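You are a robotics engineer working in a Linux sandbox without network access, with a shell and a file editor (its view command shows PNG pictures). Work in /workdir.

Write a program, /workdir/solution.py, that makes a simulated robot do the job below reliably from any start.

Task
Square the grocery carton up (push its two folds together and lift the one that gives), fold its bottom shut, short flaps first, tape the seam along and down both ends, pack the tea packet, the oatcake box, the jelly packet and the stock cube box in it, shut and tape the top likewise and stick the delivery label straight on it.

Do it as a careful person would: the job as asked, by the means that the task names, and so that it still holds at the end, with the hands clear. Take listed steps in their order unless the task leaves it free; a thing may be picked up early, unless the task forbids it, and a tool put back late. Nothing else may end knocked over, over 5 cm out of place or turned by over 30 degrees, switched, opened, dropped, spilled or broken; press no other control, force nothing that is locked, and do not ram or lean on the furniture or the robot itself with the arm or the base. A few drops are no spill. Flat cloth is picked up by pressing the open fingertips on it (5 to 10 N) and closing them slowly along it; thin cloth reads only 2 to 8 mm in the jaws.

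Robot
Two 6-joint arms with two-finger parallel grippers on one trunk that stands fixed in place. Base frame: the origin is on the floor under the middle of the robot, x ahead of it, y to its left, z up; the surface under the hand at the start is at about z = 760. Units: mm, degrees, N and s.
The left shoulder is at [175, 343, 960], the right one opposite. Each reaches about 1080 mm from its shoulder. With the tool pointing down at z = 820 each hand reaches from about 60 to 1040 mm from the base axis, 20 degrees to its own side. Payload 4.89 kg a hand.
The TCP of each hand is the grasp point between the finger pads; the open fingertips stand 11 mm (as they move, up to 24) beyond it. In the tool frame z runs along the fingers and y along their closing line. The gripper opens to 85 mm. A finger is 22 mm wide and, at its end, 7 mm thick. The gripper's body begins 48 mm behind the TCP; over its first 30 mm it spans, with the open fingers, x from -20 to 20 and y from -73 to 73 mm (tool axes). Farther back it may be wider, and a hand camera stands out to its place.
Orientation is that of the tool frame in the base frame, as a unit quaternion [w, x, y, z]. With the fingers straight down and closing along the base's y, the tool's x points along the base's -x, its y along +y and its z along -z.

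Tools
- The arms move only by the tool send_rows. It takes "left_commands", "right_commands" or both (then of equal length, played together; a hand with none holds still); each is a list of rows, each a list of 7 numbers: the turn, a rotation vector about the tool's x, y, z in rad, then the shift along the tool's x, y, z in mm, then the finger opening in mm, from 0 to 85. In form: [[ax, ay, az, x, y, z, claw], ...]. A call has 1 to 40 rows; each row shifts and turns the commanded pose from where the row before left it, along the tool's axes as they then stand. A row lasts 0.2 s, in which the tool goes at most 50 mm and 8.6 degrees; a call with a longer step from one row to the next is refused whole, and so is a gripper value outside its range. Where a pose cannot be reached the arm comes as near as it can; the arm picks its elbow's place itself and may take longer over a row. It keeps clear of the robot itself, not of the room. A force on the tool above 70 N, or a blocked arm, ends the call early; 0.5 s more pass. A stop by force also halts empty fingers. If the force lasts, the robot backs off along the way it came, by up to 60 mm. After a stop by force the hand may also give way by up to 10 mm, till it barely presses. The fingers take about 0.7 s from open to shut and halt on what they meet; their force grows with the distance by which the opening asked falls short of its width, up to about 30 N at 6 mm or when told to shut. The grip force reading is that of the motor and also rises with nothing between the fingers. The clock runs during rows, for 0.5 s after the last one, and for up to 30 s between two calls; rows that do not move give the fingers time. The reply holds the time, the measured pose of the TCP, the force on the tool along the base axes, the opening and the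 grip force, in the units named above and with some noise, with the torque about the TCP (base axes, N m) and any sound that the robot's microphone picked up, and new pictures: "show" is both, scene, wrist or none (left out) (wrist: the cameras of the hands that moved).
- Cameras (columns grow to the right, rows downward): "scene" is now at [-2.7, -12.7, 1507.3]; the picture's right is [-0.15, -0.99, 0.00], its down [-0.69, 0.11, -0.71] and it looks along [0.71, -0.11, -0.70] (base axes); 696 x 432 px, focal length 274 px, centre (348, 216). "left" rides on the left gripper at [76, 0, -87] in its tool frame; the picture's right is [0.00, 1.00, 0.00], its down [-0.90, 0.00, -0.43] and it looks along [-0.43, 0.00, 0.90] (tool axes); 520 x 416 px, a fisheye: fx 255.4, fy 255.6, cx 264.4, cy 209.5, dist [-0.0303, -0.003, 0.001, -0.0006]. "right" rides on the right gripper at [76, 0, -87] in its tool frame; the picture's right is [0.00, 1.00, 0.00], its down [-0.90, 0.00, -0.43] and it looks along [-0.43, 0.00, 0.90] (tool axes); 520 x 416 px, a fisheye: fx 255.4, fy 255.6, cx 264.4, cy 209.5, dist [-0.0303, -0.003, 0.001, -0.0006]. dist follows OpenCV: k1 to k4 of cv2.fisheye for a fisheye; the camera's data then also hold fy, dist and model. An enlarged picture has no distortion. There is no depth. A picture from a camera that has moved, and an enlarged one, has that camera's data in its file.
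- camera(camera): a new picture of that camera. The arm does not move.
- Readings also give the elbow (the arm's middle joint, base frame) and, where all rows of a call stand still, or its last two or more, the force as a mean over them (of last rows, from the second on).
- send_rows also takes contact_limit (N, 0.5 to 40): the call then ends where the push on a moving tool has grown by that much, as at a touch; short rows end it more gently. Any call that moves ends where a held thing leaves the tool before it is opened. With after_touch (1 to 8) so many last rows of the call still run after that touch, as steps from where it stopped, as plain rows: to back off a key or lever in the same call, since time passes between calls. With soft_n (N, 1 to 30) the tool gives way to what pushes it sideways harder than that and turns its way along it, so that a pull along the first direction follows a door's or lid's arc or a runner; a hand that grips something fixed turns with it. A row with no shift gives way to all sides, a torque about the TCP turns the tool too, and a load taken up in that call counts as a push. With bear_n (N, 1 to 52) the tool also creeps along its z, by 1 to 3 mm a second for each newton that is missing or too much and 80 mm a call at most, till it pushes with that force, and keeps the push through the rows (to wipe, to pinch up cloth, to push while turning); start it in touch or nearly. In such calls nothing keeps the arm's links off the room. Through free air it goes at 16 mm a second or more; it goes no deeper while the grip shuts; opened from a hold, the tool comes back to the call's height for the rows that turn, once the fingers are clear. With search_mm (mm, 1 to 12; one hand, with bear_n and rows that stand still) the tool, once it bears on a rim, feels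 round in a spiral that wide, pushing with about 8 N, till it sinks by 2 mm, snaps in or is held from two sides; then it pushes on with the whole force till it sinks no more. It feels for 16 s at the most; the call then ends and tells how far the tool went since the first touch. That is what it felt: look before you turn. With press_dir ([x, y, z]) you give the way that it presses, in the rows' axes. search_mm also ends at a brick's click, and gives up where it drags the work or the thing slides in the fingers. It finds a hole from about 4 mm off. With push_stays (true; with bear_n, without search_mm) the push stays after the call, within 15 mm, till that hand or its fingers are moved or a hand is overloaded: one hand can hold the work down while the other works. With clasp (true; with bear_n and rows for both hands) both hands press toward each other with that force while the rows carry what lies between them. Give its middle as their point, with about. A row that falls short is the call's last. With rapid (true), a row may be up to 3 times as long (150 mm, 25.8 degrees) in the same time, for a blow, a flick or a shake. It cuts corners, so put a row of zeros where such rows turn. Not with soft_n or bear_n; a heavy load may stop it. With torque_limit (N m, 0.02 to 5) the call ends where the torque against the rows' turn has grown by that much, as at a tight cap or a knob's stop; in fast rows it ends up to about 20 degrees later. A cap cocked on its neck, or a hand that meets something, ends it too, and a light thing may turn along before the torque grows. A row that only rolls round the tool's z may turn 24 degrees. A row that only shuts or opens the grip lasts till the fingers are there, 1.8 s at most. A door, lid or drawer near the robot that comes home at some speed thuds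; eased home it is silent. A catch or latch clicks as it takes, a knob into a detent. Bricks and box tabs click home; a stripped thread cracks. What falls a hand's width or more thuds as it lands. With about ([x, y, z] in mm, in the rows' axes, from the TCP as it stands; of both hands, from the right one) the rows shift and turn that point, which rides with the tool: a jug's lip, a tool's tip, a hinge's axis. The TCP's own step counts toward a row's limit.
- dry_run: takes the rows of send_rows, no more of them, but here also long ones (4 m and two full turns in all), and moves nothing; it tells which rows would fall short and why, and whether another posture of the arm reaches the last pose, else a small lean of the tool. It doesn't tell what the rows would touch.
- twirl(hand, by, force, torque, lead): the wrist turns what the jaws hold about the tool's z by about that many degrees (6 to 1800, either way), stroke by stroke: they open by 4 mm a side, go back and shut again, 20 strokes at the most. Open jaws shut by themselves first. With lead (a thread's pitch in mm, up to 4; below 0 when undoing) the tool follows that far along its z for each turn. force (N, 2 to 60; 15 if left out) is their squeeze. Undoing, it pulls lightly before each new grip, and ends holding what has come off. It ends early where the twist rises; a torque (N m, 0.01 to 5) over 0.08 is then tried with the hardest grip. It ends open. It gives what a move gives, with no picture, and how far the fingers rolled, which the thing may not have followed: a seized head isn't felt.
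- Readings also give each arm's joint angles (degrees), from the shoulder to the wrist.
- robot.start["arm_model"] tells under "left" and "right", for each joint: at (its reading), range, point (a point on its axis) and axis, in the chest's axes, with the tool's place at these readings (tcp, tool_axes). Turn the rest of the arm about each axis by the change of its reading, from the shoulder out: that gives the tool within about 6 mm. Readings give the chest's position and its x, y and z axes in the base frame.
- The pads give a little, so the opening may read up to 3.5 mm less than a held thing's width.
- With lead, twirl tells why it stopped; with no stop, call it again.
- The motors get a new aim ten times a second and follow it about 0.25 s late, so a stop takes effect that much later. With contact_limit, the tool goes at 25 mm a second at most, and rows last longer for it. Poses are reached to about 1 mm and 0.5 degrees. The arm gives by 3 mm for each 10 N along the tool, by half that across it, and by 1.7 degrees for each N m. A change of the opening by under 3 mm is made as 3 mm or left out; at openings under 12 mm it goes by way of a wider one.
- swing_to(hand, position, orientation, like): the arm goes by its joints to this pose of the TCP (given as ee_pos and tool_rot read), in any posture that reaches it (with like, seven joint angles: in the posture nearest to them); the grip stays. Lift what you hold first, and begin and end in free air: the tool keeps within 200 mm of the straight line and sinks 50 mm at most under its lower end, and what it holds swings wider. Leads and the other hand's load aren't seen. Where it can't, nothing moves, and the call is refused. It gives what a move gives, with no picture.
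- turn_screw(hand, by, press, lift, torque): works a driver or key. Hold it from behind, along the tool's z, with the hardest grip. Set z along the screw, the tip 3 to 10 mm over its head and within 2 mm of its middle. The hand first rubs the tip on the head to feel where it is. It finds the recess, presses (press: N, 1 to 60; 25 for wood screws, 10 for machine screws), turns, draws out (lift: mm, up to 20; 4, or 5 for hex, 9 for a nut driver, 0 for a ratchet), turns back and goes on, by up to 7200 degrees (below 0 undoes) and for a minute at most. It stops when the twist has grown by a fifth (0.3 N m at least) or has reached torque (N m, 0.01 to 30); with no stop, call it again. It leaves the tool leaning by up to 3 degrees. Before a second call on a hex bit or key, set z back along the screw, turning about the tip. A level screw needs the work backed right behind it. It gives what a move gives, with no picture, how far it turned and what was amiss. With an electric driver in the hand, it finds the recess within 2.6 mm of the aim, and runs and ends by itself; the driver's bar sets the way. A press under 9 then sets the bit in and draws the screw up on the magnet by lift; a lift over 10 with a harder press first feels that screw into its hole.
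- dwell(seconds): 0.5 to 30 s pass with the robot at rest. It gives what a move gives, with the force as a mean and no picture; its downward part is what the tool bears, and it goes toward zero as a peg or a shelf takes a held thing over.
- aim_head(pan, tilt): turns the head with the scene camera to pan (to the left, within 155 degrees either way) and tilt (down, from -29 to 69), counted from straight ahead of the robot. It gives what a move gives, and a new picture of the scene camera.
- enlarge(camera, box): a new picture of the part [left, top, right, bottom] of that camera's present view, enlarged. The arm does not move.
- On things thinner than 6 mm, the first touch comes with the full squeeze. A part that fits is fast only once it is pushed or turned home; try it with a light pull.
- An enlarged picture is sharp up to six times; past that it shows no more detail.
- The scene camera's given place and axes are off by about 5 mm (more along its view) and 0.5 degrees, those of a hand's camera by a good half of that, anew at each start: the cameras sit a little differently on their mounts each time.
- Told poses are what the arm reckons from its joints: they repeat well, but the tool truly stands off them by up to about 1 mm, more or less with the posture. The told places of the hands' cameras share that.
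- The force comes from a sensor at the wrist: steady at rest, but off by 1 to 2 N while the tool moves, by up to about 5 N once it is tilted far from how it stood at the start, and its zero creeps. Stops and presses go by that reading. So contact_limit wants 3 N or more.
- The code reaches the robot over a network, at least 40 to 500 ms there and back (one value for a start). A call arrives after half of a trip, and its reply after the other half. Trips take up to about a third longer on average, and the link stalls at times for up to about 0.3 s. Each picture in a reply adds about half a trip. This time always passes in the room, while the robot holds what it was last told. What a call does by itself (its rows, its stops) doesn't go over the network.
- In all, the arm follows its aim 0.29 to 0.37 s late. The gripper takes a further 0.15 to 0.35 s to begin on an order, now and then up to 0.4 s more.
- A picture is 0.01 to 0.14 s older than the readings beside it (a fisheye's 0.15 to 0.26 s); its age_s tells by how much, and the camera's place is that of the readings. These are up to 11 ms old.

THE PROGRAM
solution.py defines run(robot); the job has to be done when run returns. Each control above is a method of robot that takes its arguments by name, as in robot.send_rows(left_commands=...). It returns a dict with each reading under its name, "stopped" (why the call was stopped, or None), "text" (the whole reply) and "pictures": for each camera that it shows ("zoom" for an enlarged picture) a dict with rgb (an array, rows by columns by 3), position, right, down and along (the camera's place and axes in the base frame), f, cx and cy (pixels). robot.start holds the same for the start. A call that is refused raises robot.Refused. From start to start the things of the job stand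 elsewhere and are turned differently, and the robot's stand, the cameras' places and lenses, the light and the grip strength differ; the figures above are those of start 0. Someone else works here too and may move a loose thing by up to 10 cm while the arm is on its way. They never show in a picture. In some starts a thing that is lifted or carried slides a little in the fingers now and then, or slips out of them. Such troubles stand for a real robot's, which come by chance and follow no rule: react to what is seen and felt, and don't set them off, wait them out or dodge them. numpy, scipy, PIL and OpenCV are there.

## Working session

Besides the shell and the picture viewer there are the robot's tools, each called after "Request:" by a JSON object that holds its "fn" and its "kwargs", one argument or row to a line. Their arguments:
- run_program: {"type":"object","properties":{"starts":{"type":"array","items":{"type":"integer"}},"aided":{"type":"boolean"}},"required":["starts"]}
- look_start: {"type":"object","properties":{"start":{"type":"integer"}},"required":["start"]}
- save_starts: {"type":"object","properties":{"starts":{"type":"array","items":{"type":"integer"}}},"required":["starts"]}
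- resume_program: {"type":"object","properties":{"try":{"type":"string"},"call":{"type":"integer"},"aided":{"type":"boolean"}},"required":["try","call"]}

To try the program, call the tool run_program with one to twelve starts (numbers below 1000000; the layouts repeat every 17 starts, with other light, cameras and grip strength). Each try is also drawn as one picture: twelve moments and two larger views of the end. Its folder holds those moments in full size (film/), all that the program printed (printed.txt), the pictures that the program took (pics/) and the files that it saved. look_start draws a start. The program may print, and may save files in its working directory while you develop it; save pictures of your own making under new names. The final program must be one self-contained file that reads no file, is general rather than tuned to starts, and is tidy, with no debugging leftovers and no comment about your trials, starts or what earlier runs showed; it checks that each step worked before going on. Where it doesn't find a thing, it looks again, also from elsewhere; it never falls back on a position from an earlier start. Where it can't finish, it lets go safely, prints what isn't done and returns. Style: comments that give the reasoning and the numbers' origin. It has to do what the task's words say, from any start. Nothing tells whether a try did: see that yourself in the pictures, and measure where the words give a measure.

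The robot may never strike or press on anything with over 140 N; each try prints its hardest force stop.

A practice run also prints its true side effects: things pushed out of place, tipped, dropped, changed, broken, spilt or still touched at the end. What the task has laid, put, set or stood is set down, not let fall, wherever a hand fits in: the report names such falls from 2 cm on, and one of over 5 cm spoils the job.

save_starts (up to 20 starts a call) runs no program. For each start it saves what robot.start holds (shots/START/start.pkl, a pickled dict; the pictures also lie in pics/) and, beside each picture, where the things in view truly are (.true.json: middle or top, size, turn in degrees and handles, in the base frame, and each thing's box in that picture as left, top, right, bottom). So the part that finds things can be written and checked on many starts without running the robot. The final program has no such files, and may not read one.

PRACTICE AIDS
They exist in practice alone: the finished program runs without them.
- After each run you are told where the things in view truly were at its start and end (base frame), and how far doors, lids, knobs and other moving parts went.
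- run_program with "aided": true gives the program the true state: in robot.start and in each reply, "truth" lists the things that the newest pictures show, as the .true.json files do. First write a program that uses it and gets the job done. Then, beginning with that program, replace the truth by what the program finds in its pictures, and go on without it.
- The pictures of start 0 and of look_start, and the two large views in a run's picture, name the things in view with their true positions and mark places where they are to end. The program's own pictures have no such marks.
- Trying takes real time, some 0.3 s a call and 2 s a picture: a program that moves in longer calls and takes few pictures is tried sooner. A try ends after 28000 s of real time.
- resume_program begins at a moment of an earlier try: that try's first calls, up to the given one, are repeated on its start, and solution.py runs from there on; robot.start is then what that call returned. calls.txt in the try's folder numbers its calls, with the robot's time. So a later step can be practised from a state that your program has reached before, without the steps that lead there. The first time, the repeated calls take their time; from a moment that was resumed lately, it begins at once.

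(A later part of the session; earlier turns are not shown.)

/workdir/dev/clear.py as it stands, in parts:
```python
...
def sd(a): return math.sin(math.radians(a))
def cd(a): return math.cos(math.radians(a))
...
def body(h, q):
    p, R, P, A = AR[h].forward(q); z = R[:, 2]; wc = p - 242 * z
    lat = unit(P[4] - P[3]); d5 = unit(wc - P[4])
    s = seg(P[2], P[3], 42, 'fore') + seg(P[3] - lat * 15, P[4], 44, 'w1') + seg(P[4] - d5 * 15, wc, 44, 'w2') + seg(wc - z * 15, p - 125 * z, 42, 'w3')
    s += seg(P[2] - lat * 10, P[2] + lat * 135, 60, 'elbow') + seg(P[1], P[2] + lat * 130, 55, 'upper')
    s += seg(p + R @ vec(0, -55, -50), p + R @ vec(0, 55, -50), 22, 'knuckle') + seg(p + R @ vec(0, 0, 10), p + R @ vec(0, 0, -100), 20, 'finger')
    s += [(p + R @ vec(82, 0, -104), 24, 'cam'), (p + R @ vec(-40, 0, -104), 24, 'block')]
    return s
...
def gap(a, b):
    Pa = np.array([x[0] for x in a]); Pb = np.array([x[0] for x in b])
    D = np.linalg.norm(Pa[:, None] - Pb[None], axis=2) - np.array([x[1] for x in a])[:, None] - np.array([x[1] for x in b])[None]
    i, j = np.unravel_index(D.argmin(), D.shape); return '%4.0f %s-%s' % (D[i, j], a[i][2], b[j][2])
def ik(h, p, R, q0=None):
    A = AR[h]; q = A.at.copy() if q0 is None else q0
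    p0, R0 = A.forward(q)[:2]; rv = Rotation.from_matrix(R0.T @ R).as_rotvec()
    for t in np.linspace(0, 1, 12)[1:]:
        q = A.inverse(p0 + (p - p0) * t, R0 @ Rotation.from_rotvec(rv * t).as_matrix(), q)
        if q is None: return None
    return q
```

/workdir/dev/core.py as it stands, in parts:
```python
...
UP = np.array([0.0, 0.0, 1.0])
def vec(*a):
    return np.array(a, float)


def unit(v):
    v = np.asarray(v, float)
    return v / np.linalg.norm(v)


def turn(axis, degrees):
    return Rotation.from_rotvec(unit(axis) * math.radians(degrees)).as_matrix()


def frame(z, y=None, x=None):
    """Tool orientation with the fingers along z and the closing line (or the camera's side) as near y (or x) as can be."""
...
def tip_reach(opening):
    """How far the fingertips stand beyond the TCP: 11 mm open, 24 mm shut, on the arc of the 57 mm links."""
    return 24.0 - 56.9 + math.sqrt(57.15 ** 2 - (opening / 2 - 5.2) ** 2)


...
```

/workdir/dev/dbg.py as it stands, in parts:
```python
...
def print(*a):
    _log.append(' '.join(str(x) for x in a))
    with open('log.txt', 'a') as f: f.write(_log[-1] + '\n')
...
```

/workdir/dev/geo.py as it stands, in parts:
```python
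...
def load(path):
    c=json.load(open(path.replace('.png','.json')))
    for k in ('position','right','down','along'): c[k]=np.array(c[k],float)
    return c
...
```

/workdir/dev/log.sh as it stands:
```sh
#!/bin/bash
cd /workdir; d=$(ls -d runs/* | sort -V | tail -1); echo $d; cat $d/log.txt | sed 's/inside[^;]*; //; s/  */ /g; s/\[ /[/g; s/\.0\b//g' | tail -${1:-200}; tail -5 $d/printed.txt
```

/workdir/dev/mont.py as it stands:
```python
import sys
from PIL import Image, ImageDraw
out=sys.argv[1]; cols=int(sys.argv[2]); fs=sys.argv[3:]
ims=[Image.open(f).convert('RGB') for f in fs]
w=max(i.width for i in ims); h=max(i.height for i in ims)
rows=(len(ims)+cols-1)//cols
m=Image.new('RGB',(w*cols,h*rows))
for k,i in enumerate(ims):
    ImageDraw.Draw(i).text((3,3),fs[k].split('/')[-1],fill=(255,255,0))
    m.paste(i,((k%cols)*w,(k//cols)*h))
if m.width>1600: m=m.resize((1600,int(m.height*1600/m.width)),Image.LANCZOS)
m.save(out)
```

Request:
{"fn": "resume_program", "kwargs": {
  "try": "runs/030_start0",
  "call": 177,
  "aided": true
}}

```text
start 0: the program ran to its end; ended at 303 s after 24 calls; force stops 0; side effects: gb gun is still touched; picture: runs/031_start0/film.png
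truly, at the start (base frame, mm): tea packet middle [640.0, 247.0, 784.0], turned -88.0 degrees; grocery carton inside top [706.0, 19.0, 848.0], turned -96.0 degrees; oatcake box middle [719.0, 247.0, 784.0], turned -92.0 degrees; jelly packet middle [798.0, 246.0, 778.0], turned -89.0 degrees; stock cube box middle [877.0, 245.0, 777.0], turned -93.0 degrees; delivery label middle [674.0, -557.0, 835.0], turned -94.0 degrees; grocery carton right bottom flap middle [641.0, -180.0, 765.0], turned to -0.0 degrees (shut 90.0, open 0.0); grocery carton back bottom flap middle [640.0, -145.0, 772.0], turned to 0.0 degrees (shut 90.0, open 0.0); grocery carton back wall middle [734.0, -154.0, 772.0], turned to 178.0 degrees (shut 90.0, open 0.0); red tape gun middle [758.0, -397.0, 789.0], turned -1.0 degrees; grocery carton back top flap middle [827.0, -163.0, 772.0], turned to 0.0 degrees (shut 90.0, open 0.0); label feeder middle [700.0, -559.0, 797.0], turned -94.0 degrees; grocery carton front bottom flap middle [657.0, 24.0, 762.0], turned to 0.0 degrees (shut 90.0, open 0.0); grocery carton left bottom flap middle [664.0, 59.0, 769.0], turned to 0.0 degrees (shut 90.0, open 0.0); grocery carton left wall middle [754.0, 50.0, 769.0], turned to 2.0 degrees (shut 90.0, open 0.0)
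truly, at the end (base frame, mm): grocery carton middle [640.0, -79.0, 896.0], turned -84.0 degrees; tea packet middle [640.0, 247.0, 784.0], turned -88.0 degrees; grocery carton inside top [727.0, -71.0, 941.0], turned -84.0 degrees; oatcake box middle [719.0, 247.0, 784.0], turned -93.0 degrees; jelly packet middle [798.0, 246.0, 778.0], turned -89.0 degrees; stock cube box middle [877.0, 245.0, 777.0], turned -93.0 degrees; delivery label middle [674.0, -557.0, 835.0], turned -94.0 degrees; red tape gun middle [739.0, -181.0, 1022.0], turned 96.0 degrees; grocery carton left bottom flap middle [718.0, 4.0, 939.0], turned to 95.9 degrees (shut 90.0, open 0.0); grocery carton right bottom flap middle [736.0, -152.0, 939.0], turned to 95.9 degrees (shut 90.0, open 0.0); grocery carton left wall middle [715.0, 47.0, 896.0], turned to 87.9 degrees (shut 90.0, open 0.0); grocery carton front bottom flap middle [683.0, -75.0, 947.0], turned to 90.4 degrees (shut 90.0, open 0.0); grocery carton right wall middle [739.0, -195.0, 896.0], turned to 87.9 degrees (shut 90.0, open 0.0); grocery carton back bottom flap middle [771.0, -73.0, 947.0], turned to 90.4 degrees (shut 90.0, open 0.0); grocery carton left top flap middle [715.0, 47.0, 807.0], turned to 0.0 degrees (shut 90.0, open 0.0); grocery carton back wall middle [814.0, -68.0, 896.0], turned to 92.1 degrees (shut 90.0, open 0.0)
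truly, parts that move: grocery carton right bottom flap turns from 90 (shut) to 0 (open) degrees: -0 at the start, -0 to 95.9 on the way, 95.9 at the end; grocery carton back bottom flap turns from 90 (shut) to 0 (open) degrees: 0 at the start, 0 to 90.4 on the way, 90.4 at the end; grocery carton back wall turns from 90 (shut) to 0 (open) degrees: 178 at the start, 92.1 to 178 on the way, 92.1 at the end; grocery carton back top flap turns from 90 (shut) to 0 (open) degrees: 0 at the start, 0 to 0 on the way, 0 at the end; grocery carton front bottom flap turns from 90 (shut) to 0 (open) degrees: 0 at the start, 0 to 90.4 on the way, 90.4 at the end; grocery carton left bottom flap turns from 90 (shut) to 0 (open) degrees: 0 at the start, 0 to 95.9 on the way, 95.9 at the end; grocery carton left wall turns from 90 (shut) to 0 (open) degrees: 2 at the start, 2 to 87.9 on the way, 87.9 at the end; grocery carton left top flap turns from 90 (shut) to 0 (open) degrees: 0 at the start, 0 to 0 on the way, 0 at the end
```

```bash
cd /workdir; dev/log.sh; d=$(ls -d runs/* | sort -V | tail -1); python3 dev/mont.py /tmp/m.png 2 $d/z?.png
```

```text
runs/031_start0
lift20 t=285 | r [733.9 -195.7 1099.9] e[0.3 -0.1 -0.1] a1.1 F[-1.5 -2.1 -3.9] w22
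lift32 t=286 | r [733.7 -195.4 1112.5] e[0.1 0.2 0.5] a0.6 F[-1.5 -1.9 -3.6] w22
lift44 t=286 | r [734.1 -195.5 1123.9] e[0.5 0.1 -0.1] a0.6 F[-1.2 -1.9 -3.5] w22
lift56 t=287 | r [733.6 -195.3 1136.1] e[-0. 0.3 0.1] a0.6 F[-1.5 -1.8 -3.7] w22
lift68 t=288 | r [733.1 -195.2 1148.5] e[-0.5 0.4 0.5] a0.6 F[-1.2 -2.3 -3.6] w22
lift80 t=289 | r [733.5 -195.2 1160.1] e[-0.1 0.4 0.1] a0.6 F[-1.5 -2.1 -3.8] w22
lift92 t=290 | r [734.1 -195.3 1171.7] e[0.5 0.3 -0.3] a0.6 F[-1.2 -1.6 -3.5] w22
lift104 t=291 | r [733.3 -195. 1184.4] e[-0.3 0.6 0.4] a0.6 F[-1.1 -2. -3.5] w22
 TEXT ['heard: snap']
 truth: bbf=90; bw=92; fbf=90; ftf=1; grocery [640, -79, 896] y-84 t90; lbf=96; ltf=0; lw=88; rbf=96; rw=88
back t=292 | r [724.8 -111.6 1152.9] e[-0.1 0.8 -0.8] a0.1 F[-1. -1.8 -3.8] w22
press t=294 | r [725.2 -112. 1139.3] e[0.3 0.4 1.6] a0.1 F[-1.5 -2.4 2. ] w22
 TEXT ['heard: rip']
roll t=296 | r [722.2 -86.9 1139.3] e[-0.1 0.6 1.6] a0.3 F[-0.9 -3.2 3.3] w22
 TEXT ['heard: rip']
tilt35 t=297 | r [731.4 -170.3 1096.4] e[0.4 0.4 -0.1] a0.4 F[-1.3 -2. -3.9] w22
 TEXT ['heard: rip']
tilt43 t=298 | r [733.3 -187.7 1083.7] e[0.5 -0. 1.1] a0.5 F[-0.9 -2.2 -3.2] w22
tilt51 t=299 | r [734.3 -201.3 1077.7] e[0. 0.4 0.4] a0.5 F[-1. -1.8 -3.4] w22
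tilt59 t=300 | r [735.4 -212.2 1071.2] e[-0. 0.4 0.7] a0.3 F[-0.9 -1.4 -3.6] w22
tilt67 t=301 | r [736.6 -220. 1062.8] e[0.4 0.1 0.2] a0.3 F[-1.3 -1.8 -3.6] w22
tilt75 t=302 | r [736.7 -224.1 1054.3] e[0.1 0. 0.8] a0.5 F[-1.8 -2.2 -3. ] w22
tilt83 t=303 | r [736.9 -224.2 1044.2] e[0.2 0.3 0.6] a0.6 F[-1. -1.9 -3.2] w22
 TEXT ['heard: snap']
 truth: bbf=90; bw=92; fbf=90; ftf=1; grocery [640, -79, 896] y-84 t90; lbf=96; ltf=0; lw=88; rbf=96; rw=88
```

View /tmp/m.png

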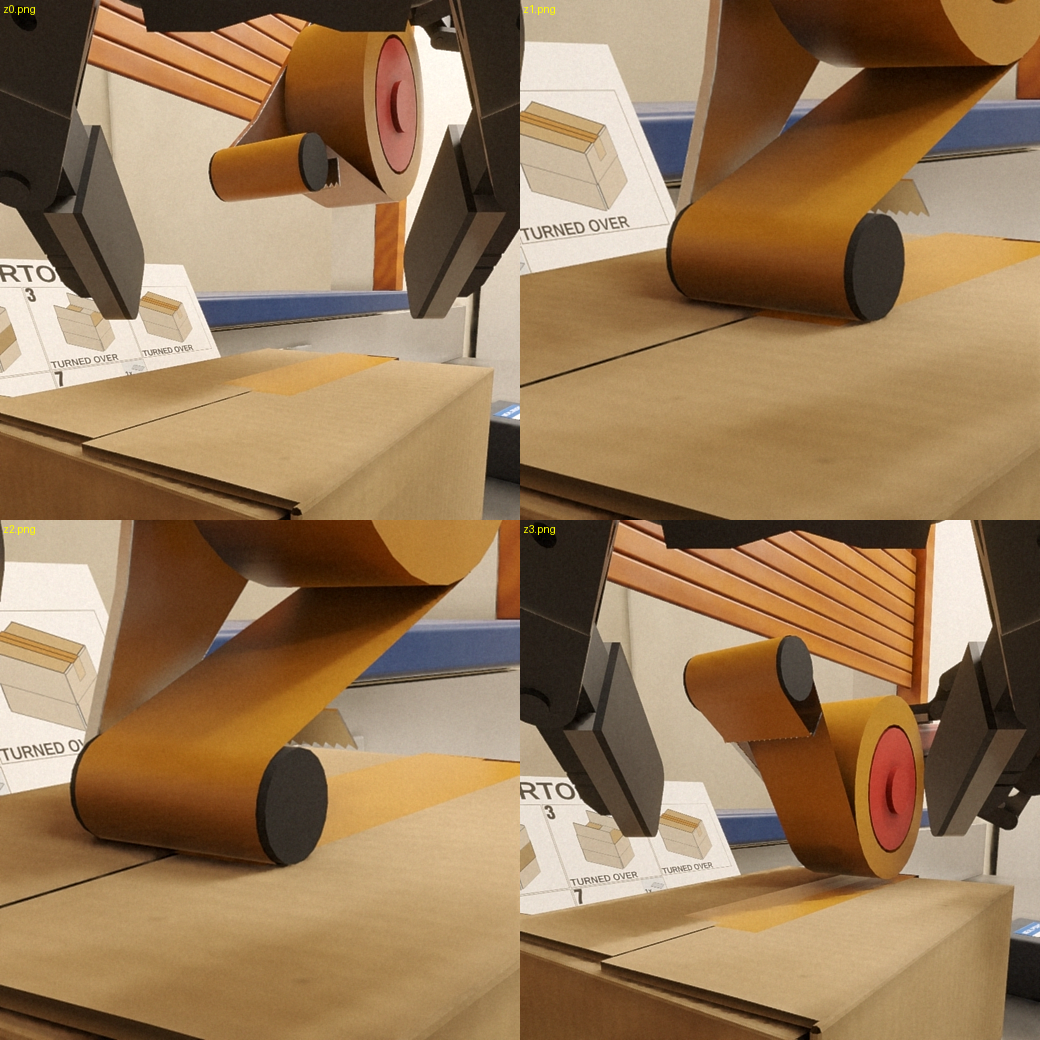

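```bash
cd /workdir/dev
cat >> clear.py <<'EOF'
def gun_gap(b, o, RG):
    """spheres against the gun as a slab |c|<29 with outline of discs"""
    discs = [(-106, 60, 56), (0, 0, 14), (-11, 22, 10)] + [(a, 33, 19) for a in range(-280, -150, 15)] + [(a, -a * 0.25, 22) for a in range(-150, -10, 15)]
    best = (1e9, '')
    for p, r, n in b:
        l = RG.T @ (p - o); dc = max(0, abs(l[2]) - 29)
        dp = max(0, min(math.hypot(l[0] - a, l[1] - bb) - rr for a, bb, rr in discs))
        best = min(best, (math.hypot(dc, dp) - r, n))
    return '%4.0f %s' % best
def hand_points(p, R, op):
    """finer outline of the gripper: points with small radii"""
    s = []
    k = np.interp(op, [0, 85], [62, 75]); zk = np.interp(op, [0, 85], [-62, -38])
    for sy in (-1, 1):
        for sx in (-1, 1):
            for x, y, z in ((11, op / 2 + 7, tip_reach(op)), (11, op / 2 + 13, -15), (14, k, zk), (20, k, zk - 10), (20, 40, -95)):
                s.append((p + R @ vec(sx * x, sy * y, z), 0, 'finger'))
        for z in (-86, -123): s.append((p + R @ vec(-55, sy * 20, z), 0, 'block')); s.append((p + R @ vec(98, sy * 15, z), 0, 'cam'))
    return s
EOF
cat > c3.py <<'EOF'
from clear import *
def G(u, z, h):
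    a = -UP * cd(h) + U * sd(h); RG = np.column_stack([a, np.cross(-V, a), -V]); o = P(u, 0, z)
    return o, RG, o + RG @ vec(-178, 33, 5), RG @ np.diag([1., -1, -1])
for top in (948, 864):
  for c, psi in ((vec(690,-40,0),0),(vec(760,-40,0),0),(vec(690,-40,0),15),(vec(760,-40,0),15),(vec(700,-40,0),25),(vec(770,-40,0),25)):
    U = turn(UP, -90+psi) @ vec(1, 0, 0); V = np.cross(UP, U)
    P = lambda u, v, z: c + U * u + V * v + UP * z
    for name, (u, v, R) in dict(far=(-85, 70, frame(-UP * cd(15) - V * sd(15), x=V)), farL=(-85, 70, frame(unit(-UP * cd(15) - V * sd(15) + U*0.4), x=V)),
            side=(-85, 72, frame(unit(-UP * cd(22) - V * sd(22) + U*0.4), x=-U))).items():
        p = P(u, v, top) - R[:,2]*22
        ql = ik('left', p, R)
        if ql is None: print(top, c[0], psi, name, 'no ik'); continue
        out = []; bl = body('left', ql); fine = [x for x in bl if x[2] not in ('knuckle','finger','cam','block')] + hand_points(p, R, 20 if name != 'side' else 0)
        for gu, gz, h in ((-20,10,-5),(-110, 10, -5), (-110, 10, 30), (-136, 0, 55), (-136, -55, 55), (-236, -55, 55)):
            o, RG, p, Rt = G(gu, top + gz, h); qr = ik('right', p, Rt)
            out.append(gun_gap(fine, o, RG)[:4] + '/' + (gap(bl, body('right', qr))[:4] if qr is not None else 'noik'))
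        print(top, c[0], psi, name, ql, ' '.join(out))
    print('   right', qr, ik('right', *G(136, top-58, -50)[2:]))
EOF
python3 c3.py
```

```text
948 690.0 0 far [  17.   57.   27.   70.   86. -164.]   45/  91    0/  38  -29/   2   32/  22   45/  74   97/noik
948 690.0 0 farL [ 10.  48.  49.  86.  66. 185.]   46/ 115   20/  68  -44/  22   12/  51   15/  91   68/noik
948 690.0 0 side [ 10.  54.  37.  73.  65. -80.]   55/ 126   17/  79  -17/  32   11/  42   18/  70   56/noik
   right None [ -7.  44. 125. 259.  83.  50.]
948 760.0 0 far no ik
948 760.0 0 farL [ 10.  64.  17.  70.  66. 184.]   46/ 115   20/  68  -44/  20   -6/   5   15/  46   68/noik
948 760.0 0 side no ik
   right None [ -6.  47. 114. 251.  84.  50.]
948 690.0 15 far [  15.   48.   44.   80.   82. -151.]   45/  94   16/  38    7/  47   32/  69   45/ 107   97/  75
948 690.0 15 farL [   9.   38.   67.  101.   64. -160.]   46/ 115   20/  68  -44/  27   14/  44   15/  86   68/ 106
948 690.0 15 side [  8.  42.  59.  90.  61. -66.]   55/ 126   17/  79  -13/  41   14/  72   18/  70   56/  87
   right [ 55.  66.  57. 213. 130. -55.] [-13.  48. 112. 250.  62.  50.]
948 760.0 15 far no ik
948 760.0 15 farL [   8.   49.   48.   92.   64. -161.]   46/ 115   20/  68  -44/  27    6/  44   15/  86   68/  91
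948 760.0 15 side [  7.  54.  37.  80.  62. -66.]   55/ 126   17/  79  -13/  41    8/  65   18/  70   56/  70
   right [ 51.  71.  47. 207. 126. -55.] [-11.  52. 100. 241.  64.  50.]
948 700.0 25 far [  14.   45.   51.   84.   81. -142.]   45/  94   16/  38    4/  45   32/ 101   45/ 107   97/  77
948 700.0 25 farL [   9.   34.   74.  109.   64. -149.]   46/ 115   20/  68  -23/  35   14/  46   15/  84   68/ 106
948 700.0 25 side [  7.  37.  69. 100.  60. -55.]   55/ 126   17/  79   -3/  49   14/  65   18/  70   56/  99
   right [ 55.  57.  75. 223. 120. -55.] [-13.  52.  99. 241.  52.  50.]
948 770.0 25 far [  13.   59.   24.   71.   81. -143.]   45/  94   16/  38    5/  45    6/  50   45/  90   64/  39
948 770.0 25 farL [   8.   44.   58.  102.   64. -150.]   46/ 115   20/  68  -25/  34   14/  46   15/  84   68/ 106
948 770.0 25 side [  7.  48.  51.  92.  60. -56.]   55/ 126   17/  79   -4/  49   14/  65   18/  70   56/ 100
   right [ 50.  61.  68. 219. 115. -55.] [-12.  57.  85. 233.  53.  50.]
864 690.0 0 far [  17.   57.   39.   82.   86. -164.]   45/  91    0/  38  -27/  49   32/  64   45/ 106   97/noik
864 690.0 0 farL [ 10.  50.  56.  96.  66. 185.]   46/ 115   20/  68  -44/  22   14/  51   15/  91   68/noik
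864 690.0 0 side [ 10.  56.  46.  84.  65. -80.]   55/ 126   17/  79  -17/  38   14/  79   18/  70   56/noik
   right None [ -7.  58. 121. 269.  83.  50.]
864 760.0 0 far no ik
864 760.0 0 farL [ 10.  63.  31.  84.  66. 184.]   46/ 115   20/  68  -44/  22   12/  52   15/  91   68/noik
864 760.0 0 side no ik
   right None [ -6.  59. 110. 259.  84.  50.]
864 690.0 15 far [  15.   50.   53.   90.   82. -151.]   45/  94   16/  38   11/  47   32/ 102   45/ 107   97/ 128
864 690.0 15 farL [   9.   42.   73.  111.   64. -160.]   46/ 115   20/  68  -44/  27   14/  44   15/  86   68/ 116
864 690.0 15 side [  8.  46.  66. 100.  61. -66.]   55/ 126   17/  79  -13/  41   14/  72   18/  70   56/ 130
   right [ 55.  74.  54. 218. 130. -55.] [-13.  59. 108. 258.  62.  50.]
864 760.0 15 far [  14.   64.   27.   78.   83. -152.]   45/  94   16/  38    3/  47   32/  64   45/ 107   97/  97
864 760.0 15 farL [   8.   52.   55.  102.   64. -161.]   46/ 115   20/  68  -44/  27   14/  44   15/  86   68/ 108
864 760.0 15 side [  7.  56.  46.  90.  62. -66.]   55/ 126   17/  79  -13/  41   14/  72   18/  70   56/ 112
   right [ 51.  78.  44. 212. 126. -55.] [-11.  62.  96. 248.  64.  50.]
864 700.0 25 far [  14.   47.   59.   94.   81. -142.]   45/  94   16/  38    4/  45   32/ 101   45/ 107   97/ 126
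864 700.0 25 farL [   9.   39.   80.  119.   64. -149.]   46/ 115   20/  68  -23/  35   14/  46   15/  84   68/ 106
864 700.0 25 side [  7.  42.  75. 110.  60. -55.]   55/ 126   17/  79   -3/  49   14/  65   18/  70   56/ 127
   right [ 55.  66.  73. 229. 120. -55.] [-13.  62.  96. 248.  52.  50.]
864 770.0 25 far [  13.   59.   37.   84.   81. -143.]   45/  94   16/  38    5/  45   32/ 101   45/ 107   97/ 111
864 770.0 25 farL [   8.   48.   64.  112.   64. -150.]   46/ 115   20/  68  -25/  34   14/  46   15/  84   68/ 106
864 770.0 25 side [  7.  51.  57. 102.  60. -56.]   55/ 126   17/  79   -4/  49   14/  65   18/  70   56/ 127
   right [ 50.  69.  65. 224. 115. -55.] [-12.  67.  82. 238.  53.  50.]
```

```bash
cd /workdir/dev; cat > c4.py <<'EOF'
from clear import *
import itertools
def setup(c, psi):
    U = turn(UP, -90+psi) @ vec(1, 0, 0); V = np.cross(UP, U)
    P = lambda u, v, z: c + U * u + V * v + UP * z
    def G(u, z, h):
        a = -UP * cd(h) + U * sd(h); RG = np.column_stack([a, np.cross(-V, a), -V]); o = P(u, 0, z)
        return o, RG, o + RG @ vec(-178, 33, 5), RG @ np.diag([1., -1, -1])
    return U, V, P, G
for psi, cy in ((0,-100),(15,-60),(15,-110),(25,-60),(25,-110)):
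    cases = []
    for top in (948, 864):
        for cx in (700, 770):
            U, V, P, G = setup(vec(cx, cy, 0), psi); gs = []
            for gu, gz, h in ((-110, 10, 55), (-136, 0, 55), (-136, -55, 55), (-170, 40, 55)):
                o, RG, p, Rt = G(gu, top + gz, h); qr = ik('right', p, Rt)
                gs.append((o, RG, body('right', qr) if qr is not None else None, qr))
            cases.append((top, U, V, P, gs))
    print(psi, cy, 'right elbow min', min(-1 if x[3] is None else x[3][2] for c in cases for x in c[4]).__round__())
    res = []
    for u, lu, lv, side in itertools.product((-85, -30), (0.4, 0.8, 1.4), (0.3, 0.55, 0.9), ('U', 'V')):
        worst = [1e9, 1e9, 1e9]
        for top, U, V, P, gs in cases:
            z = unit(-UP + U * lu - V * lv); R = frame(z, x=UP if side == 'U' else V)
            p = P(u, 68, top + 8) - z * 22; ql = ik('left', p, R)
            if ql is None: worst[0] = -1; break
            bl = body('left', ql); fine = [x for x in bl if x[2] not in ('knuckle','finger','cam','block')] + hand_points(p, R, 0)
            worst[0] = min(worst[0], ql[2])
            for o, RG, br, qr in gs:
                worst[1] = min(worst[1], float(gun_gap(fine, o, RG)[:4]))
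                if br is not None: worst[2] = min(worst[2], float(gap(bl, br)[:4]))
        if worst[0] > 25: res.append((min(worst[1], worst[0]), u, lu, lv, side, np.round(worst), ql))
    for r in sorted(res, key=lambda r: -r[0])[:4]: print('   ', *r[1:])
EOF
time python3 c4.py
```

```text
0 -100 right elbow min 42
    -85 1.4 0.3 U [ 43. -44. -49.] [  6.  61.  48. 100.  35.  80.]
    -85 1.4 0.3 V [ 43. -44. -49.] [  6.  61.  48. 100.  35. 177.]
    -30 1.4 0.3 U [ 37. -44. -47.] [ 10.  65.  42. 104.  35.  86.]
    -30 1.4 0.3 V [ 37. -44. -47.] [ 10.  65.  42. 104.  35. 183.]
15 -60 right elbow min 64
    -85 1.4 0.9 U [44. 15. 24.] [ 2. 60. 49. 85. 34. 62.]
    -85 1.4 0.9 V [44. 15. 24.] [   2.   60.   49.   85.   34. -190.]
    -85 0.8 0.55 U [ 42. -19.  21.] [ 5. 57. 49. 92. 48. 70.]
    -85 0.8 0.55 V [ 42. -19.  21.] [   5.   57.   49.   92.   48. -173.]
15 -110 right elbow min 74
    -85 1.4 0.9 U [42. 16. 22.] [ 6. 61. 47. 89. 33. 67.]
    -85 1.4 0.9 V [42. 15. 22.] [   6.   61.   47.   89.   33. -184.]
    -85 0.8 0.55 U [38. -7. 17.] [ 8. 59. 45. 94. 47. 75.]
    -85 0.8 0.55 V [38. -7. 17.] [   8.   59.   45.   94.   47. -169.]
25 -60 right elbow min 80
    -85 0.8 0.9 U [42. 20. 70.] [ 4. 57. 49. 84. 44. 61.]
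    -85 0.8 0.9 V [42. 20. 70.] [   4.   57.   49.   84.   44. -173.]
    -85 1.4 0.9 U [65. 16. 25.] [  1.  52.  69. 110.  32.  77.]
    -85 1.4 0.9 V [65. 16. 25.] [   1.   51.   69.  110.   32. -174.]
25 -110 right elbow min 89
    -85 0.8 0.9 U [39. 30. 67.] [ 7. 60. 46. 87. 42. 66.]
    -85 0.8 0.9 V [39. 29. 67.] [   7.   60.   46.   87.   42. -169.]
    -30 1.4 0.9 U [54. 21. 28.] [  8.  59.  57. 117.  31.  91.]
    -30 1.4 0.9 V [54. 21. 29.] [   8.   59.   57.  117.   31. -161.]
real	0m5.955s
user	0m6.123s
sys	0m0.028s
```

```bash
cd /workdir; for r in 018 020 022; do echo == $r; cat runs/${r}_start0/log.txt | sed 's/inside[^;]*; //; s/  */ /g; s/\[ /[/g; s/\.0\b//g' | cut -c1-230 | head -30; done
```

```text
== 018
standing [727. -71. 941.] -87 bbf=0 btf=1.2 bw=93.2 fbf=0 lbf=-0.5 ltf=0 lw=86.8 rbf=0.8 rtf=-0 rw=86.8
 t=150 | l [720. 85.5 1033.2] e[-0.6 -0.5 0.4] a0.5 F[0.2 1. 1. ] w30.4 | r [737.1 -233.9 1032.9] e[-0.3 0.1 0.1] a0.1 F[0.2 -0.2 1.6] w29.6
standing [727. -71. 941.] -87 bbf=0 btf=1.2 bw=93.2 fbf=0 lbf=-0.5 ltf=0 lw=86.8 rbf=0.8 rtf=-0 rw=86.8
max45 t=153 | l [723.6 16.6 1014.4] e[-0.7 0.6 0.9] a0.3 F[0.3 3.7 2.6] w30.4 | r [734. -164.2 1014.2] e[0.3 -0.2 0.7] a0.2 F[-0.9 -2.8 4.2] w29.6
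standing [727. -74. 941.] -87 bbf=0 btf=1 bw=90.2 fbf=0 lbf=44 ltf=0 lw=89.8 rbf=44.1 rtf=-0 rw=89.8
back-5 t=155 | l [721.1 72. 1032.5] e[-0.2 -0.1 0.2] a0.5 F[0.5 0.2 0.6] w30.4 | r [736.9 -219.9 1032.4] e[0.2 0.2 0.1] a0.1 F[0.2 0.3 1.4] w29.6
standing [727. -74. 941.] -87 bbf=0 btf=1.2 bw=90.3 fbf=0 lbf=19.6 ltf=0 lw=89.7 rbf=19.7 rtf=-0 rw=89.7
max90 t=159 | l [724.5 -5.5 972.3] e[-0.9 -0.6 2.1] a0.3 F[0.6 2.4 5.1] w30.4 | r [732.9 -143.1 972.8] e[0.3 -0. 2.6] a0.2 F[0. -1.2 5.8] w29.6
standing [727. -74. 941.] -87 bbf=0 btf=0.9 bw=90.3 fbf=0 lbf=87.3 ltf=0 lw=89.7 rbf=86.8 rtf=-0 rw=89.7
 truth: bbf=0; btf=1; bw=90; fbf=0; grocery [640, -78, 896] y-87 t90; lbf=87; ltf=0; lw=90; rbf=87; rtf=-0; rw=90
back15 t=162 | l [722.3 47.6 1031.1] e[-0.3 -0.2 0.3] a0.5 F[0.5 0.6 1.1] w30.4 | r [735.9 -195.7 1030.9] e[0.5 0.1 0.1] a0.1 F[-0.6 0.3 1. ] w29.6
standing [727. -74. 941.] -87 bbf=0 btf=1 bw=90.3 fbf=0 lbf=43.9 ltf=0 lw=89.7 rbf=43.7 rtf=-0 rw=89.7
max110 t=166 | l [724.6 -4.1 955.6] e[-0.7 -1.5 1.9] a0.4 F[0.1 0.3 5.5] w30.4 | r [732.9 -145.1 954.7] e[0.2 0.3 1. ] a0.1 F[-0.1 0.1 5.8] w29.6
standing [727. -73. 941.] -87 bbf=0 btf=0.8 bw=90.6 fbf=0 lbf=106.9 ltf=0 lw=89.4 rbf=108.1 rtf=-0 rw=89.4
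back35 t=169 | l [723.2 25.1 1021.1] e[-0.6 -0.5 -0. ] a0.5 F[0.2 0.5 0.7] w30.4 | r [735.2 -173.1 1020.4] e[1. 0.5 -0.7] a0.1 F[0.1 0.3 1.1] w29.6
standing [727. -73. 941.] -87 bbf=0 btf=0.8 bw=90.7 fbf=0 lbf=54.9 ltf=0 lw=89.3 rbf=55.6 rtf=-0 rw=89.3
max125 t=172 | l [723.8 1.3 943. ] e[-1.2 -1.5 0.6] a0.6 F[1.2 -2.1 4.2] w30.4 | r [733.2 -150. 943.2] e[0.2 0.8 0.8] a0.1 F[-0.4 0.9 5.4] w29.6
standing [726. -73. 941.] -87 bbf=0 btf=0.8 bw=90.9 fbf=0 lbf=123.1 ltf=0 lw=89.1 rbf=122.9 rtf=-0 rw=89.1
back50 t=175 | l [723.5 10.8 1008.5] e[-1. -1. -0.6] a0.4 F[-0.1 -0.1 0.5] w30.4 | r [733.6 -159.6 1008.1] e[0.1 0.2 -1. ] a0.1 F[-0.1 0. 1. ] w29.6
standing [726. -73. 941.] -87 bbf=0 btf=0.9 bw=90.8 fbf=0 lbf=63.9 ltf=0 lw=89.2 rbf=64.1 rtf=-0 rw=89.2
max135 t=178 | l [723.9 5.9 936.7] e[-0.8 -2. 1. ] a0.6 F[-0.4 -2.2 3.5] w30.4 | r [733.7 -154.9 936.4] e[0.4 1. 0.7] a0.1 F[0.8 1.4 5.7] w29.6
standing [726. -73. 941.] -87 bbf=0 btf=0.9 bw=91 fbf=0 lbf=132.4 ltf=0 lw=89 rbf=132.9 rtf=-0 rw=89
back60 t=180 | l [724.2 4.1 998.6] e[-0.7 -0.5 -0.7] a0.5 F[0.6 0.5 0.5] w30.4 | r [733.4 -151.9 998.4] e[0.3 0.7 -0.9] a0.1 F[-0.1 -0.4 1.3] w29.6
standing [726. -73. 941.] -87 bbf=0 btf=0.9 bw=91 fbf=0 lbf=70.1 ltf=0 lw=89 rbf=70.5 rtf=-0 rw=89
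CHECKPOINT a 109
== 020
 t=183 | l [722.6 2.2 939.7] e[0.1 -0.3 1.4] a0.3 F[-1. -1.2 4.3] w30.4 | r [730.9 -150.4 939.8] e[0.4 0.1 1.5] a0.3 F[0.2 3.1 3.6] w29.6
max138 t=184 | l [722.9 5.1 934.5] e[0.6 -0.9 1.5] a0.2 F[-0.5 -1.9 3.2] w30.4 | r [731. -153.7 934.2] e[0.3 0.3 1.2] a0.2 F[0.2 3. 3. ] w29.6
 truth: bbf=0; bw=91; fbf=0; ftf=1; grocery [640, -77, 896] y-87 t90; lbf=136; ltf=0; lw=89; rbf=136; rtf=-0; rw=89
max146 t=186 | l [722.5 9.5 929.2] e[0.4 -0.6 0.9] a0.2 F[0.2 -2. 3.8] w30.4 | r [730.8 -158. 929.4] e[-0.1 0.1 1.1] a0.3 F[0.9 2.3 3.6] w29.6
 truth: bbf=0; bw=91; fbf=0; ftf=1; grocery [640, -78, 896] y-87 t90; lbf=145; ltf=0; lw=89; rbf=145; rtf=-0; rw=89
max154 t=187 | l [721.9 14.5 925.3] e[0.1 -0.3 0.9] a0.2 F[0.2 -3. 2.6] w30.4 | r [731.4 -162.2 925.3] e[0.2 0.6 0.9] a0 F[-0.5 2.2 2.2] w29.6
 truth: bbf=0; bw=91; fbf=0; ftf=1; grocery [640, -78, 896] y-87 t90; lbf=153; ltf=0; lw=89; rbf=153; rtf=-0; rw=89
max162 t=189 | l [721.8 19.2 922. ] e[0.2 -0.9 0.7] a0.2 F[-0.5 -2. 2.3] w30.4 | r [731.6 -167.1 922.4] e[0.2 1. 1.1] a0.5 F[0.1 3.4 2. ] w29.6
 truth: bbf=0; bw=91; fbf=0; ftf=1; grocery [640, -78, 896] y-86 t90; lbf=161; ltf=0; lw=89; rbf=160; rtf=-0; rw=89
max170 t=190 | l [721.9 25. 920.4] e[0.7 -1.6 1. ] a0.3 F[-0.2 -3.3 0.8] w30.4 | r [731.9 -173.2 920.4] e[0.1 1.4 1. ] a0.5 F[0.3 3.2 1.7] w29.6
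 truth: bbf=0; bw=91; fbf=0; ftf=1; grocery [640, -78, 896] y-86 t90; lbf=167; ltf=0; lw=89; rbf=168; rtf=-0; rw=89
 t=193 | l [722.3 1.2 994.2] e[-0.2 -0.4 0.3] a0.4 F[0.4 0.4 1. ] w30.4 | r [731.3 -149.7 994.1] e[0.8 -0.1 0.2] a0.1 F[-0.2 0.3 0.8] w29.6
 truth: bbf=0; bw=91; fbf=0; ftf=1; grocery [640, -78, 896] y-86 t90; lbf=96; ltf=0; lw=89; rbf=96; rtf=-0; rw=89
CHECKPOINT a 122
== 022
 t=198 | l [611.8 -75.3 1041.5] e[-0.1 -0.2 0.7] a0.3 F[0.6 0.7 2.3] w0 | r [840.5 -72.1 1042.1] e[-0.6 0.8 1.3] a0.4 F[-0.4 0.4 2.3] w0
 truth: bbf=0; bw=91; fbf=0; ftf=1; grocery [640, -78, 896] y-86 t90; lbf=96; ltf=0; lw=89; rbf=96; rw=89
max45 t=202 | l [676.2 -71.2 1023. ] e[-0.5 -0.1 1.5] a0.4 F[-4.3 1.5 5.5] w0 | r [777.3 -77.2 1023.8] e[1. -0.3 2.3] a0.5 F[4.5 -1.2 5.3] w0
 truth: bbf=41; bw=92; fbf=42; ftf=1; grocery [640, -80, 896] y-84 t90; lbf=96; ltf=0; lw=88; rbf=96; rtf=-0; rw=88
max75 t=205 | l [696.3 -69.3 993.8] e[0.7 0.6 3.2] a0.2 F[-0.1 0.8 6.1] w0 | r [757.3 -78.3 992.9] e[-0.1 -0.2 2.3] a0.4 F[0. -0.5 6.7] w0
 truth: bbf=71; bw=92; fbf=71; ftf=0; grocery [640, -80, 896] y-84 t90; lbf=96; lw=88; rbf=96; rtf=-0; rw=88
max90 t=207 | l [699.8 -69.1 975.6] e[1.4 0.7 3.1] a0.4 F[2.3 1.4 6.5] w0 | r [753.5 -78.1 974.5] e[-1.1 0.1 2. ] a0.5 F[-1.8 -0.9 6.2] w0
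 truth: bbf=86; bw=92; fbf=86; ftf=1; grocery [640, -80, 896] y-84 t90; lbf=96; ltf=0; lw=88; rbf=96; rw=88
max96 t=209 | l [700.3 -68.8 970. ] e[2.1 1. 4.8] a0.4 F[2.4 1.5 9.6] w0 | r [753.9 -77.9 969.7] e[-0.9 0.3 4.5] a0.4 F[-2.6 -0.7 9. ] w0
 truth: bbf=90; bw=92; fbf=90; ftf=1; grocery [640, -80, 896] y-84 t90; lbf=96; ltf=0; lw=88; rbf=96; rw=88
max104 t=211 | l [700.8 -68.8 970.7] e[0. 0. 0.] a0 F[-1.2 1.1 5.1] w0 | r [754.2 -78. 970.2] e[0. 0. 0.] a0 F[0.3 -1.3 5.3] w0 STOP stopped in row 6 (right hand): the force on the tool changed
 truth: bbf=90; bw=92; fbf=90; ftf=0; grocery [641, -80, 896] y-84 t90; lbf=96; ltf=0; lw=88; rbf=96; rw=88
back t=214 | l [662.4 -73.1 1030.3] e[0.4 -1.1 -2. ] a0.7 F[1.3 1.1 2.1] w0 | r [790.5 -75.7 1029.8] e[-0.5 0.3 -2.5] a0.8 F[-0.7 -0.2 1.9] w0
 truth: bbf=50; bw=92; fbf=50; ftf=1; grocery [639, -80, 896] y-84 t90; lbf=96; ltf=0; lw=88; rbf=96; rtf=-0; rw=88
CHECKPOINT a 138
 t=221 | l [722. 6.2 1078.7] e[0.5 -1.9 -1.4] a0.9 F[0.4 0.7 1.3] w66.3 | r [718.7 -409.7 834. ] e[-3.5 -0.8 0. ] a0.6 F[0. -0.2 0.3] w50
grip t=227 | l [722.1 6.2 1078.5] e[0.6 -1.9 -1.6] a0.9 F[0.4 0.5 1.3] w66.3 | r [718.5 -410.5 794.4] e[-3.7 -1.6 0.4] a0.6 F[-0.2 -0.4 -0.1] w22
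hold t=231 | l [721.7 6.6 982. ] e[0.2 -1.5 1.9] a0.7 F[1.1 0.1 8.7] w67.3 | r [718.3 -410. 823.9] e[-3.9 -1.1 -0.1] a0.5 F[-0.2 -0.3 -3.9] w22
 truth: bbf=75; bw=92; fbf=76; grocery [640, -80, 896] y-84 t90; lbf=96; ltf=0; lw=88; rbf=96
hold950 t=233 | l [721.4 7.7 972.7] e[-0.1 -0.4 2.6] a0.7 F[0.2 2.5 9.6] w65.9
 truth: bbf=85; bw=92; fbf=85; grocery [640, -80, 896] y-84 t90; lbf=96; ltf=0; lw=88; rbf=96
hold945 t=234 | l [721.9 7.8 968.1] e[0.4 -0.3 3. ] a0.7 F[-0.1 3.3 11.8] w66.3
 truth: bbf=90; bw=92; fbf=90; grocery [640, -80, 896] y-84 t90; lbf=96; ltf=0; lw=88; rbf=96
hold940 t=237 | l [721.9 7.5 967.5] e[0.4 -0.6 7.4] a0.9 F[0.7 2.5 19.3] w67.6
 truth: bbf=90; bw=92; fbf=90; grocery [640, -80, 896] y-84 t90; lbf=96; ltf=0; lw=88; rbf=96
hold936 t=239 | l [722. 7.6 967.3] e[0.5 -0.5 11.2] a0.6 F[-0.4 0.2 26. ] w68
 truth: bbf=90; bw=92; fbf=90; grocery [640, -79, 896] y-84 t90; lbf=96; ltf=0; lw=88; rbf=96
ready t=246 | l [722.4 7.6 967.3] e[0.9 -0.5 11.2] a0.7 F[-0.4 1.8 26.2] w68 | r [736.9 -375.9 989.9] e[-3.1 0.6 0.9] a0.7 F[-1.4 -2.2 -3.8] w22
[-13.7 44.1 0. 118.2 251.9 73.3 44.7]
 truth: bbf=90; bw=92; fbf=90; ftf=0; grocery [641, -79, 896] y-84 t90; lbf=96; ltf=0; lw=88; red tape [742, -360, 950] y93 t90; rbf=96
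```

View /workdir/start0/pics/000_scene.png

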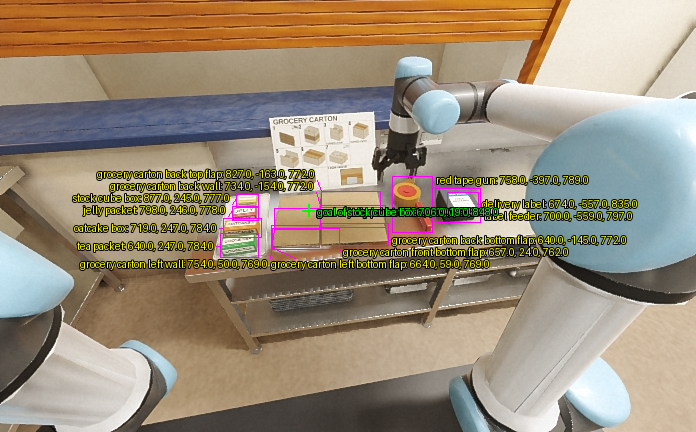

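```bash
cd /workdir; cat > dev/lay.py <<'EOF'
import json, glob, pickle, numpy as np
for s in range(17):
    T = {}
    for f in glob.glob(f'/workdir/shots/{s}/pics/*.true.json'):
        for t in json.load(open(f))['things']: T[t['name']] = t
    S = pickle.load(open(f'/workdir/shots/{s}/start.pkl','rb'))
    i = T.get('grocery carton inside')
    def c(n): 
        t = T.get(n); return '%4.0f,%4.0f,%4.0f' % (t['centre'][0], t['centre'][1], t['yaw']) if t else '-'
    print(s, 'cart %4.0f,%4.0f,%4.0f' % (i['top'][0]+44, i['top'][1], i['yaw']), '| tea', c('tea packet'), '| oat', c('oatcake box'), '| jel', c('jelly packet'), '| sto', c('stock cube box'), '| gun', c('red tape gun'), '| lab', c('delivery label'), '| L', np.round(S['left_ee_pos']), 'R', np.round(S['right_ee_pos']))
print({n:(t.get('size')) for n,t in T.items() if 'size' in t})
EOF
python3 dev/lay.py
```

```text
0 cart  750,  19, -96 | tea  640, 247, -88 | oat  719, 247, -92 | jel  798, 246, -89 | sto  877, 245, -93 | gun  758,-397,  -1 | lab  674,-557, -94 | L [ 367.  638. 1026.] R [ 603. -258. 1039.]
1 cart  742,  72, -91 | tea  644, 321, -89 | oat  723, 319, -93 | jel  802, 317, -90 | sto  881, 315, -94 | gun - | lab  796,-515, -86 | L [ 691.  350. 1050.] R [ 547. -123. 1100.]
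2 cart  748,  68, -99 | tea  637, 320, -89 | oat  716, 319, -93 | jel  795, 318, -90 | sto  874, 317, -94 | gun  758,-327,  -1 | lab  794,-493, -94 | L [ 534.  261. 1083.] R [ 594. -193. 1105.]
3 cart  742,  72, -91 | tea  637, 320, -89 | oat  716, 319, -93 | jel  795, 318, -90 | sto  874, 317, -94 | gun  758,-327,  -1 | lab  739,-523, -89 | L [ 494.  364. 1106.] R [ 614. -176. 1011.]
4 cart  748,  -6, -93 | tea  648, 244, -89 | oat  727, 242, -93 | jel  806, 241, -90 | sto  885, 239, -94 | gun  766,-443,  -7 | lab  712,-591, -92 | L [ 708.  346. 1022.] R [ 604. -190. 1110.]
5 cart  743,  83, -95 | tea  647, 324, -92 | oat  726, 319, -96 | jel  805, 314, -93 | sto  884, 309, -97 | gun - | lab  796,-505, -96 | L [ 667.  390. 1010.] R [ 554.  -81. 1095.]
6 cart  742,  72, -91 | tea  651, 322, -91 | oat  730, 318, -95 | jel  809, 315, -92 | sto  888, 311, -96 | gun  758,-327,  -1 | lab  718,-482, -85 | L [ 502.  250. 1018.] R [ 639. -120. 1027.]
7 cart  804, -19,-100 | tea  707, 249, -89 | oat  786, 248, -93 | jel  865, 247, -90 | sto  944, 246, -94 | gun  828,-397,  -1 | lab  846,-570, -90 | L [ 562.  224. 1096.] R [ 584. -157. 1006.]
8 cart  812,   2, -91 | tea  707, 249, -89 | oat  786, 248, -93 | jel  865, 247, -90 | sto  944, 246, -94 | gun  828,-397,  -1 | lab  869,-570, -86 | L [ 658.  284. 1006.] R [ 634. -177. 1017.]
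9 cart  803, -14, -97 | tea  719, 246, -91 | oat  798, 243, -95 | jel  877, 239, -92 | sto  956, 235, -96 | gun  828,-397,  -1 | lab  811,-553, -96 | L [ 524.  199. 1106.] R [ 633. -234. 1050.]
10 cart  747,  94, -99 | tea  637, 320, -89 | oat  716, 319, -93 | jel  795, 318, -90 | sto  874, 317, -94 | gun  758,-327,  -1 | lab  709,-488, -90 | L [ 568.  443. 1029.] R [ 621. -143. 1062.]
11 cart  734,  -2, -92 | tea  637, 249, -89 | oat  716, 248, -93 | jel  795, 247, -90 | sto  874, 246, -94 | gun  758,-397,  -1 | lab  660,-544, -85 | L [ 633.  341. 1016.] R [ 530. -182. 1000.]
12 cart  742,   2, -91 | tea  637, 249, -89 | oat  716, 248, -93 | jel  795, 247, -90 | sto  874, 246, -94 | gun  758,-397,  -1 | lab  710,-580, -89 | L [ 701.  315. 1010.] R [ 669. -292. 1041.]
13 cart  745,  62,-101 | tea  652, 318, -89 | oat  731, 317, -93 | jel  810, 316, -90 | sto  889, 315, -94 | gun  758,-326,  -1 | lab  716,-493, -89 | L [ 616.  388. 1062.] R [ 553.  -92. 1074.]
14 cart  742,  72, -91 | tea  637, 320, -89 | oat  716, 319, -93 | jel  795, 318, -90 | sto  874, 317, -94 | gun  758,-327,  -1 | lab  719,-476, -91 | L [ 671.  438. 1008.] R [ 570. -196. 1066.]
15 cart  742,  72, -91 | tea  637, 320, -89 | oat  716, 319, -93 | jel  795, 318, -90 | sto  874, 317, -94 | gun  758,-327,  -1 | lab  719,-476, -91 | L [ 533.  347. 1047.] R [ 595. -106. 1004.]
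16 cart  742,  73, -91 | tea  637, 320, -89 | oat  716, 319, -93 | jel  795, 318, -90 | sto  874, 317, -94 | gun  758,-326,  -1 | lab  719,-476, -91 | L [ 512.  334. 1008.] R [ 552.  -94. 1081.]
{'grocery carton': [240.0, 101.0, 4.0], 'tea packet': [110.0, 52.0, 40.0], 'grocery carton inside': [228.0, 158.0], 'oatcake box': [115.0, 50.0, 40.0], 'jelly packet': [85.0, 54.0, 28.0], 'stock cube box': [75.0, 48.0, 26.0], 'delivery label': [76.0, 114.0, 0.0], 'grocery tray': [170.0, 320.0, 12.0], 'red tape gun': [307.0, 125.0, 58.0]}
```

```bash
cd /workdir; ls shots/0/pics shots/7/pics; python3 - <<'EOF'
import pickle, cv2, numpy as np
ims=[]
for s in (0,1,4,8,11,13):
    S=pickle.load(open(f'/workdir/shots/{s}/start.pkl','rb'))
    im=S['pictures']['right']['rgb'][:,:,::-1].copy(); cv2.putText(im,str(s),(5,20),0,0.7,(0,255,255),2); ims.append(im)
cv2.imwrite('/tmp/m.png', np.vstack([np.hstack(ims[:3]),np.hstack(ims[3:])]))
EOF
```

```text
shots/0/pics:
000_left.json
000_left.png
000_left.true.json
000_right.json
000_right.png
000_right.true.json
000_scene.json
000_scene.png
000_scene.true.json

shots/7/pics:
000_left.json
000_left.png
000_left.true.json
000_right.json
000_right.png
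000_right.true.json
000_scene.json
000_scene.png
000_scene.true.json
```

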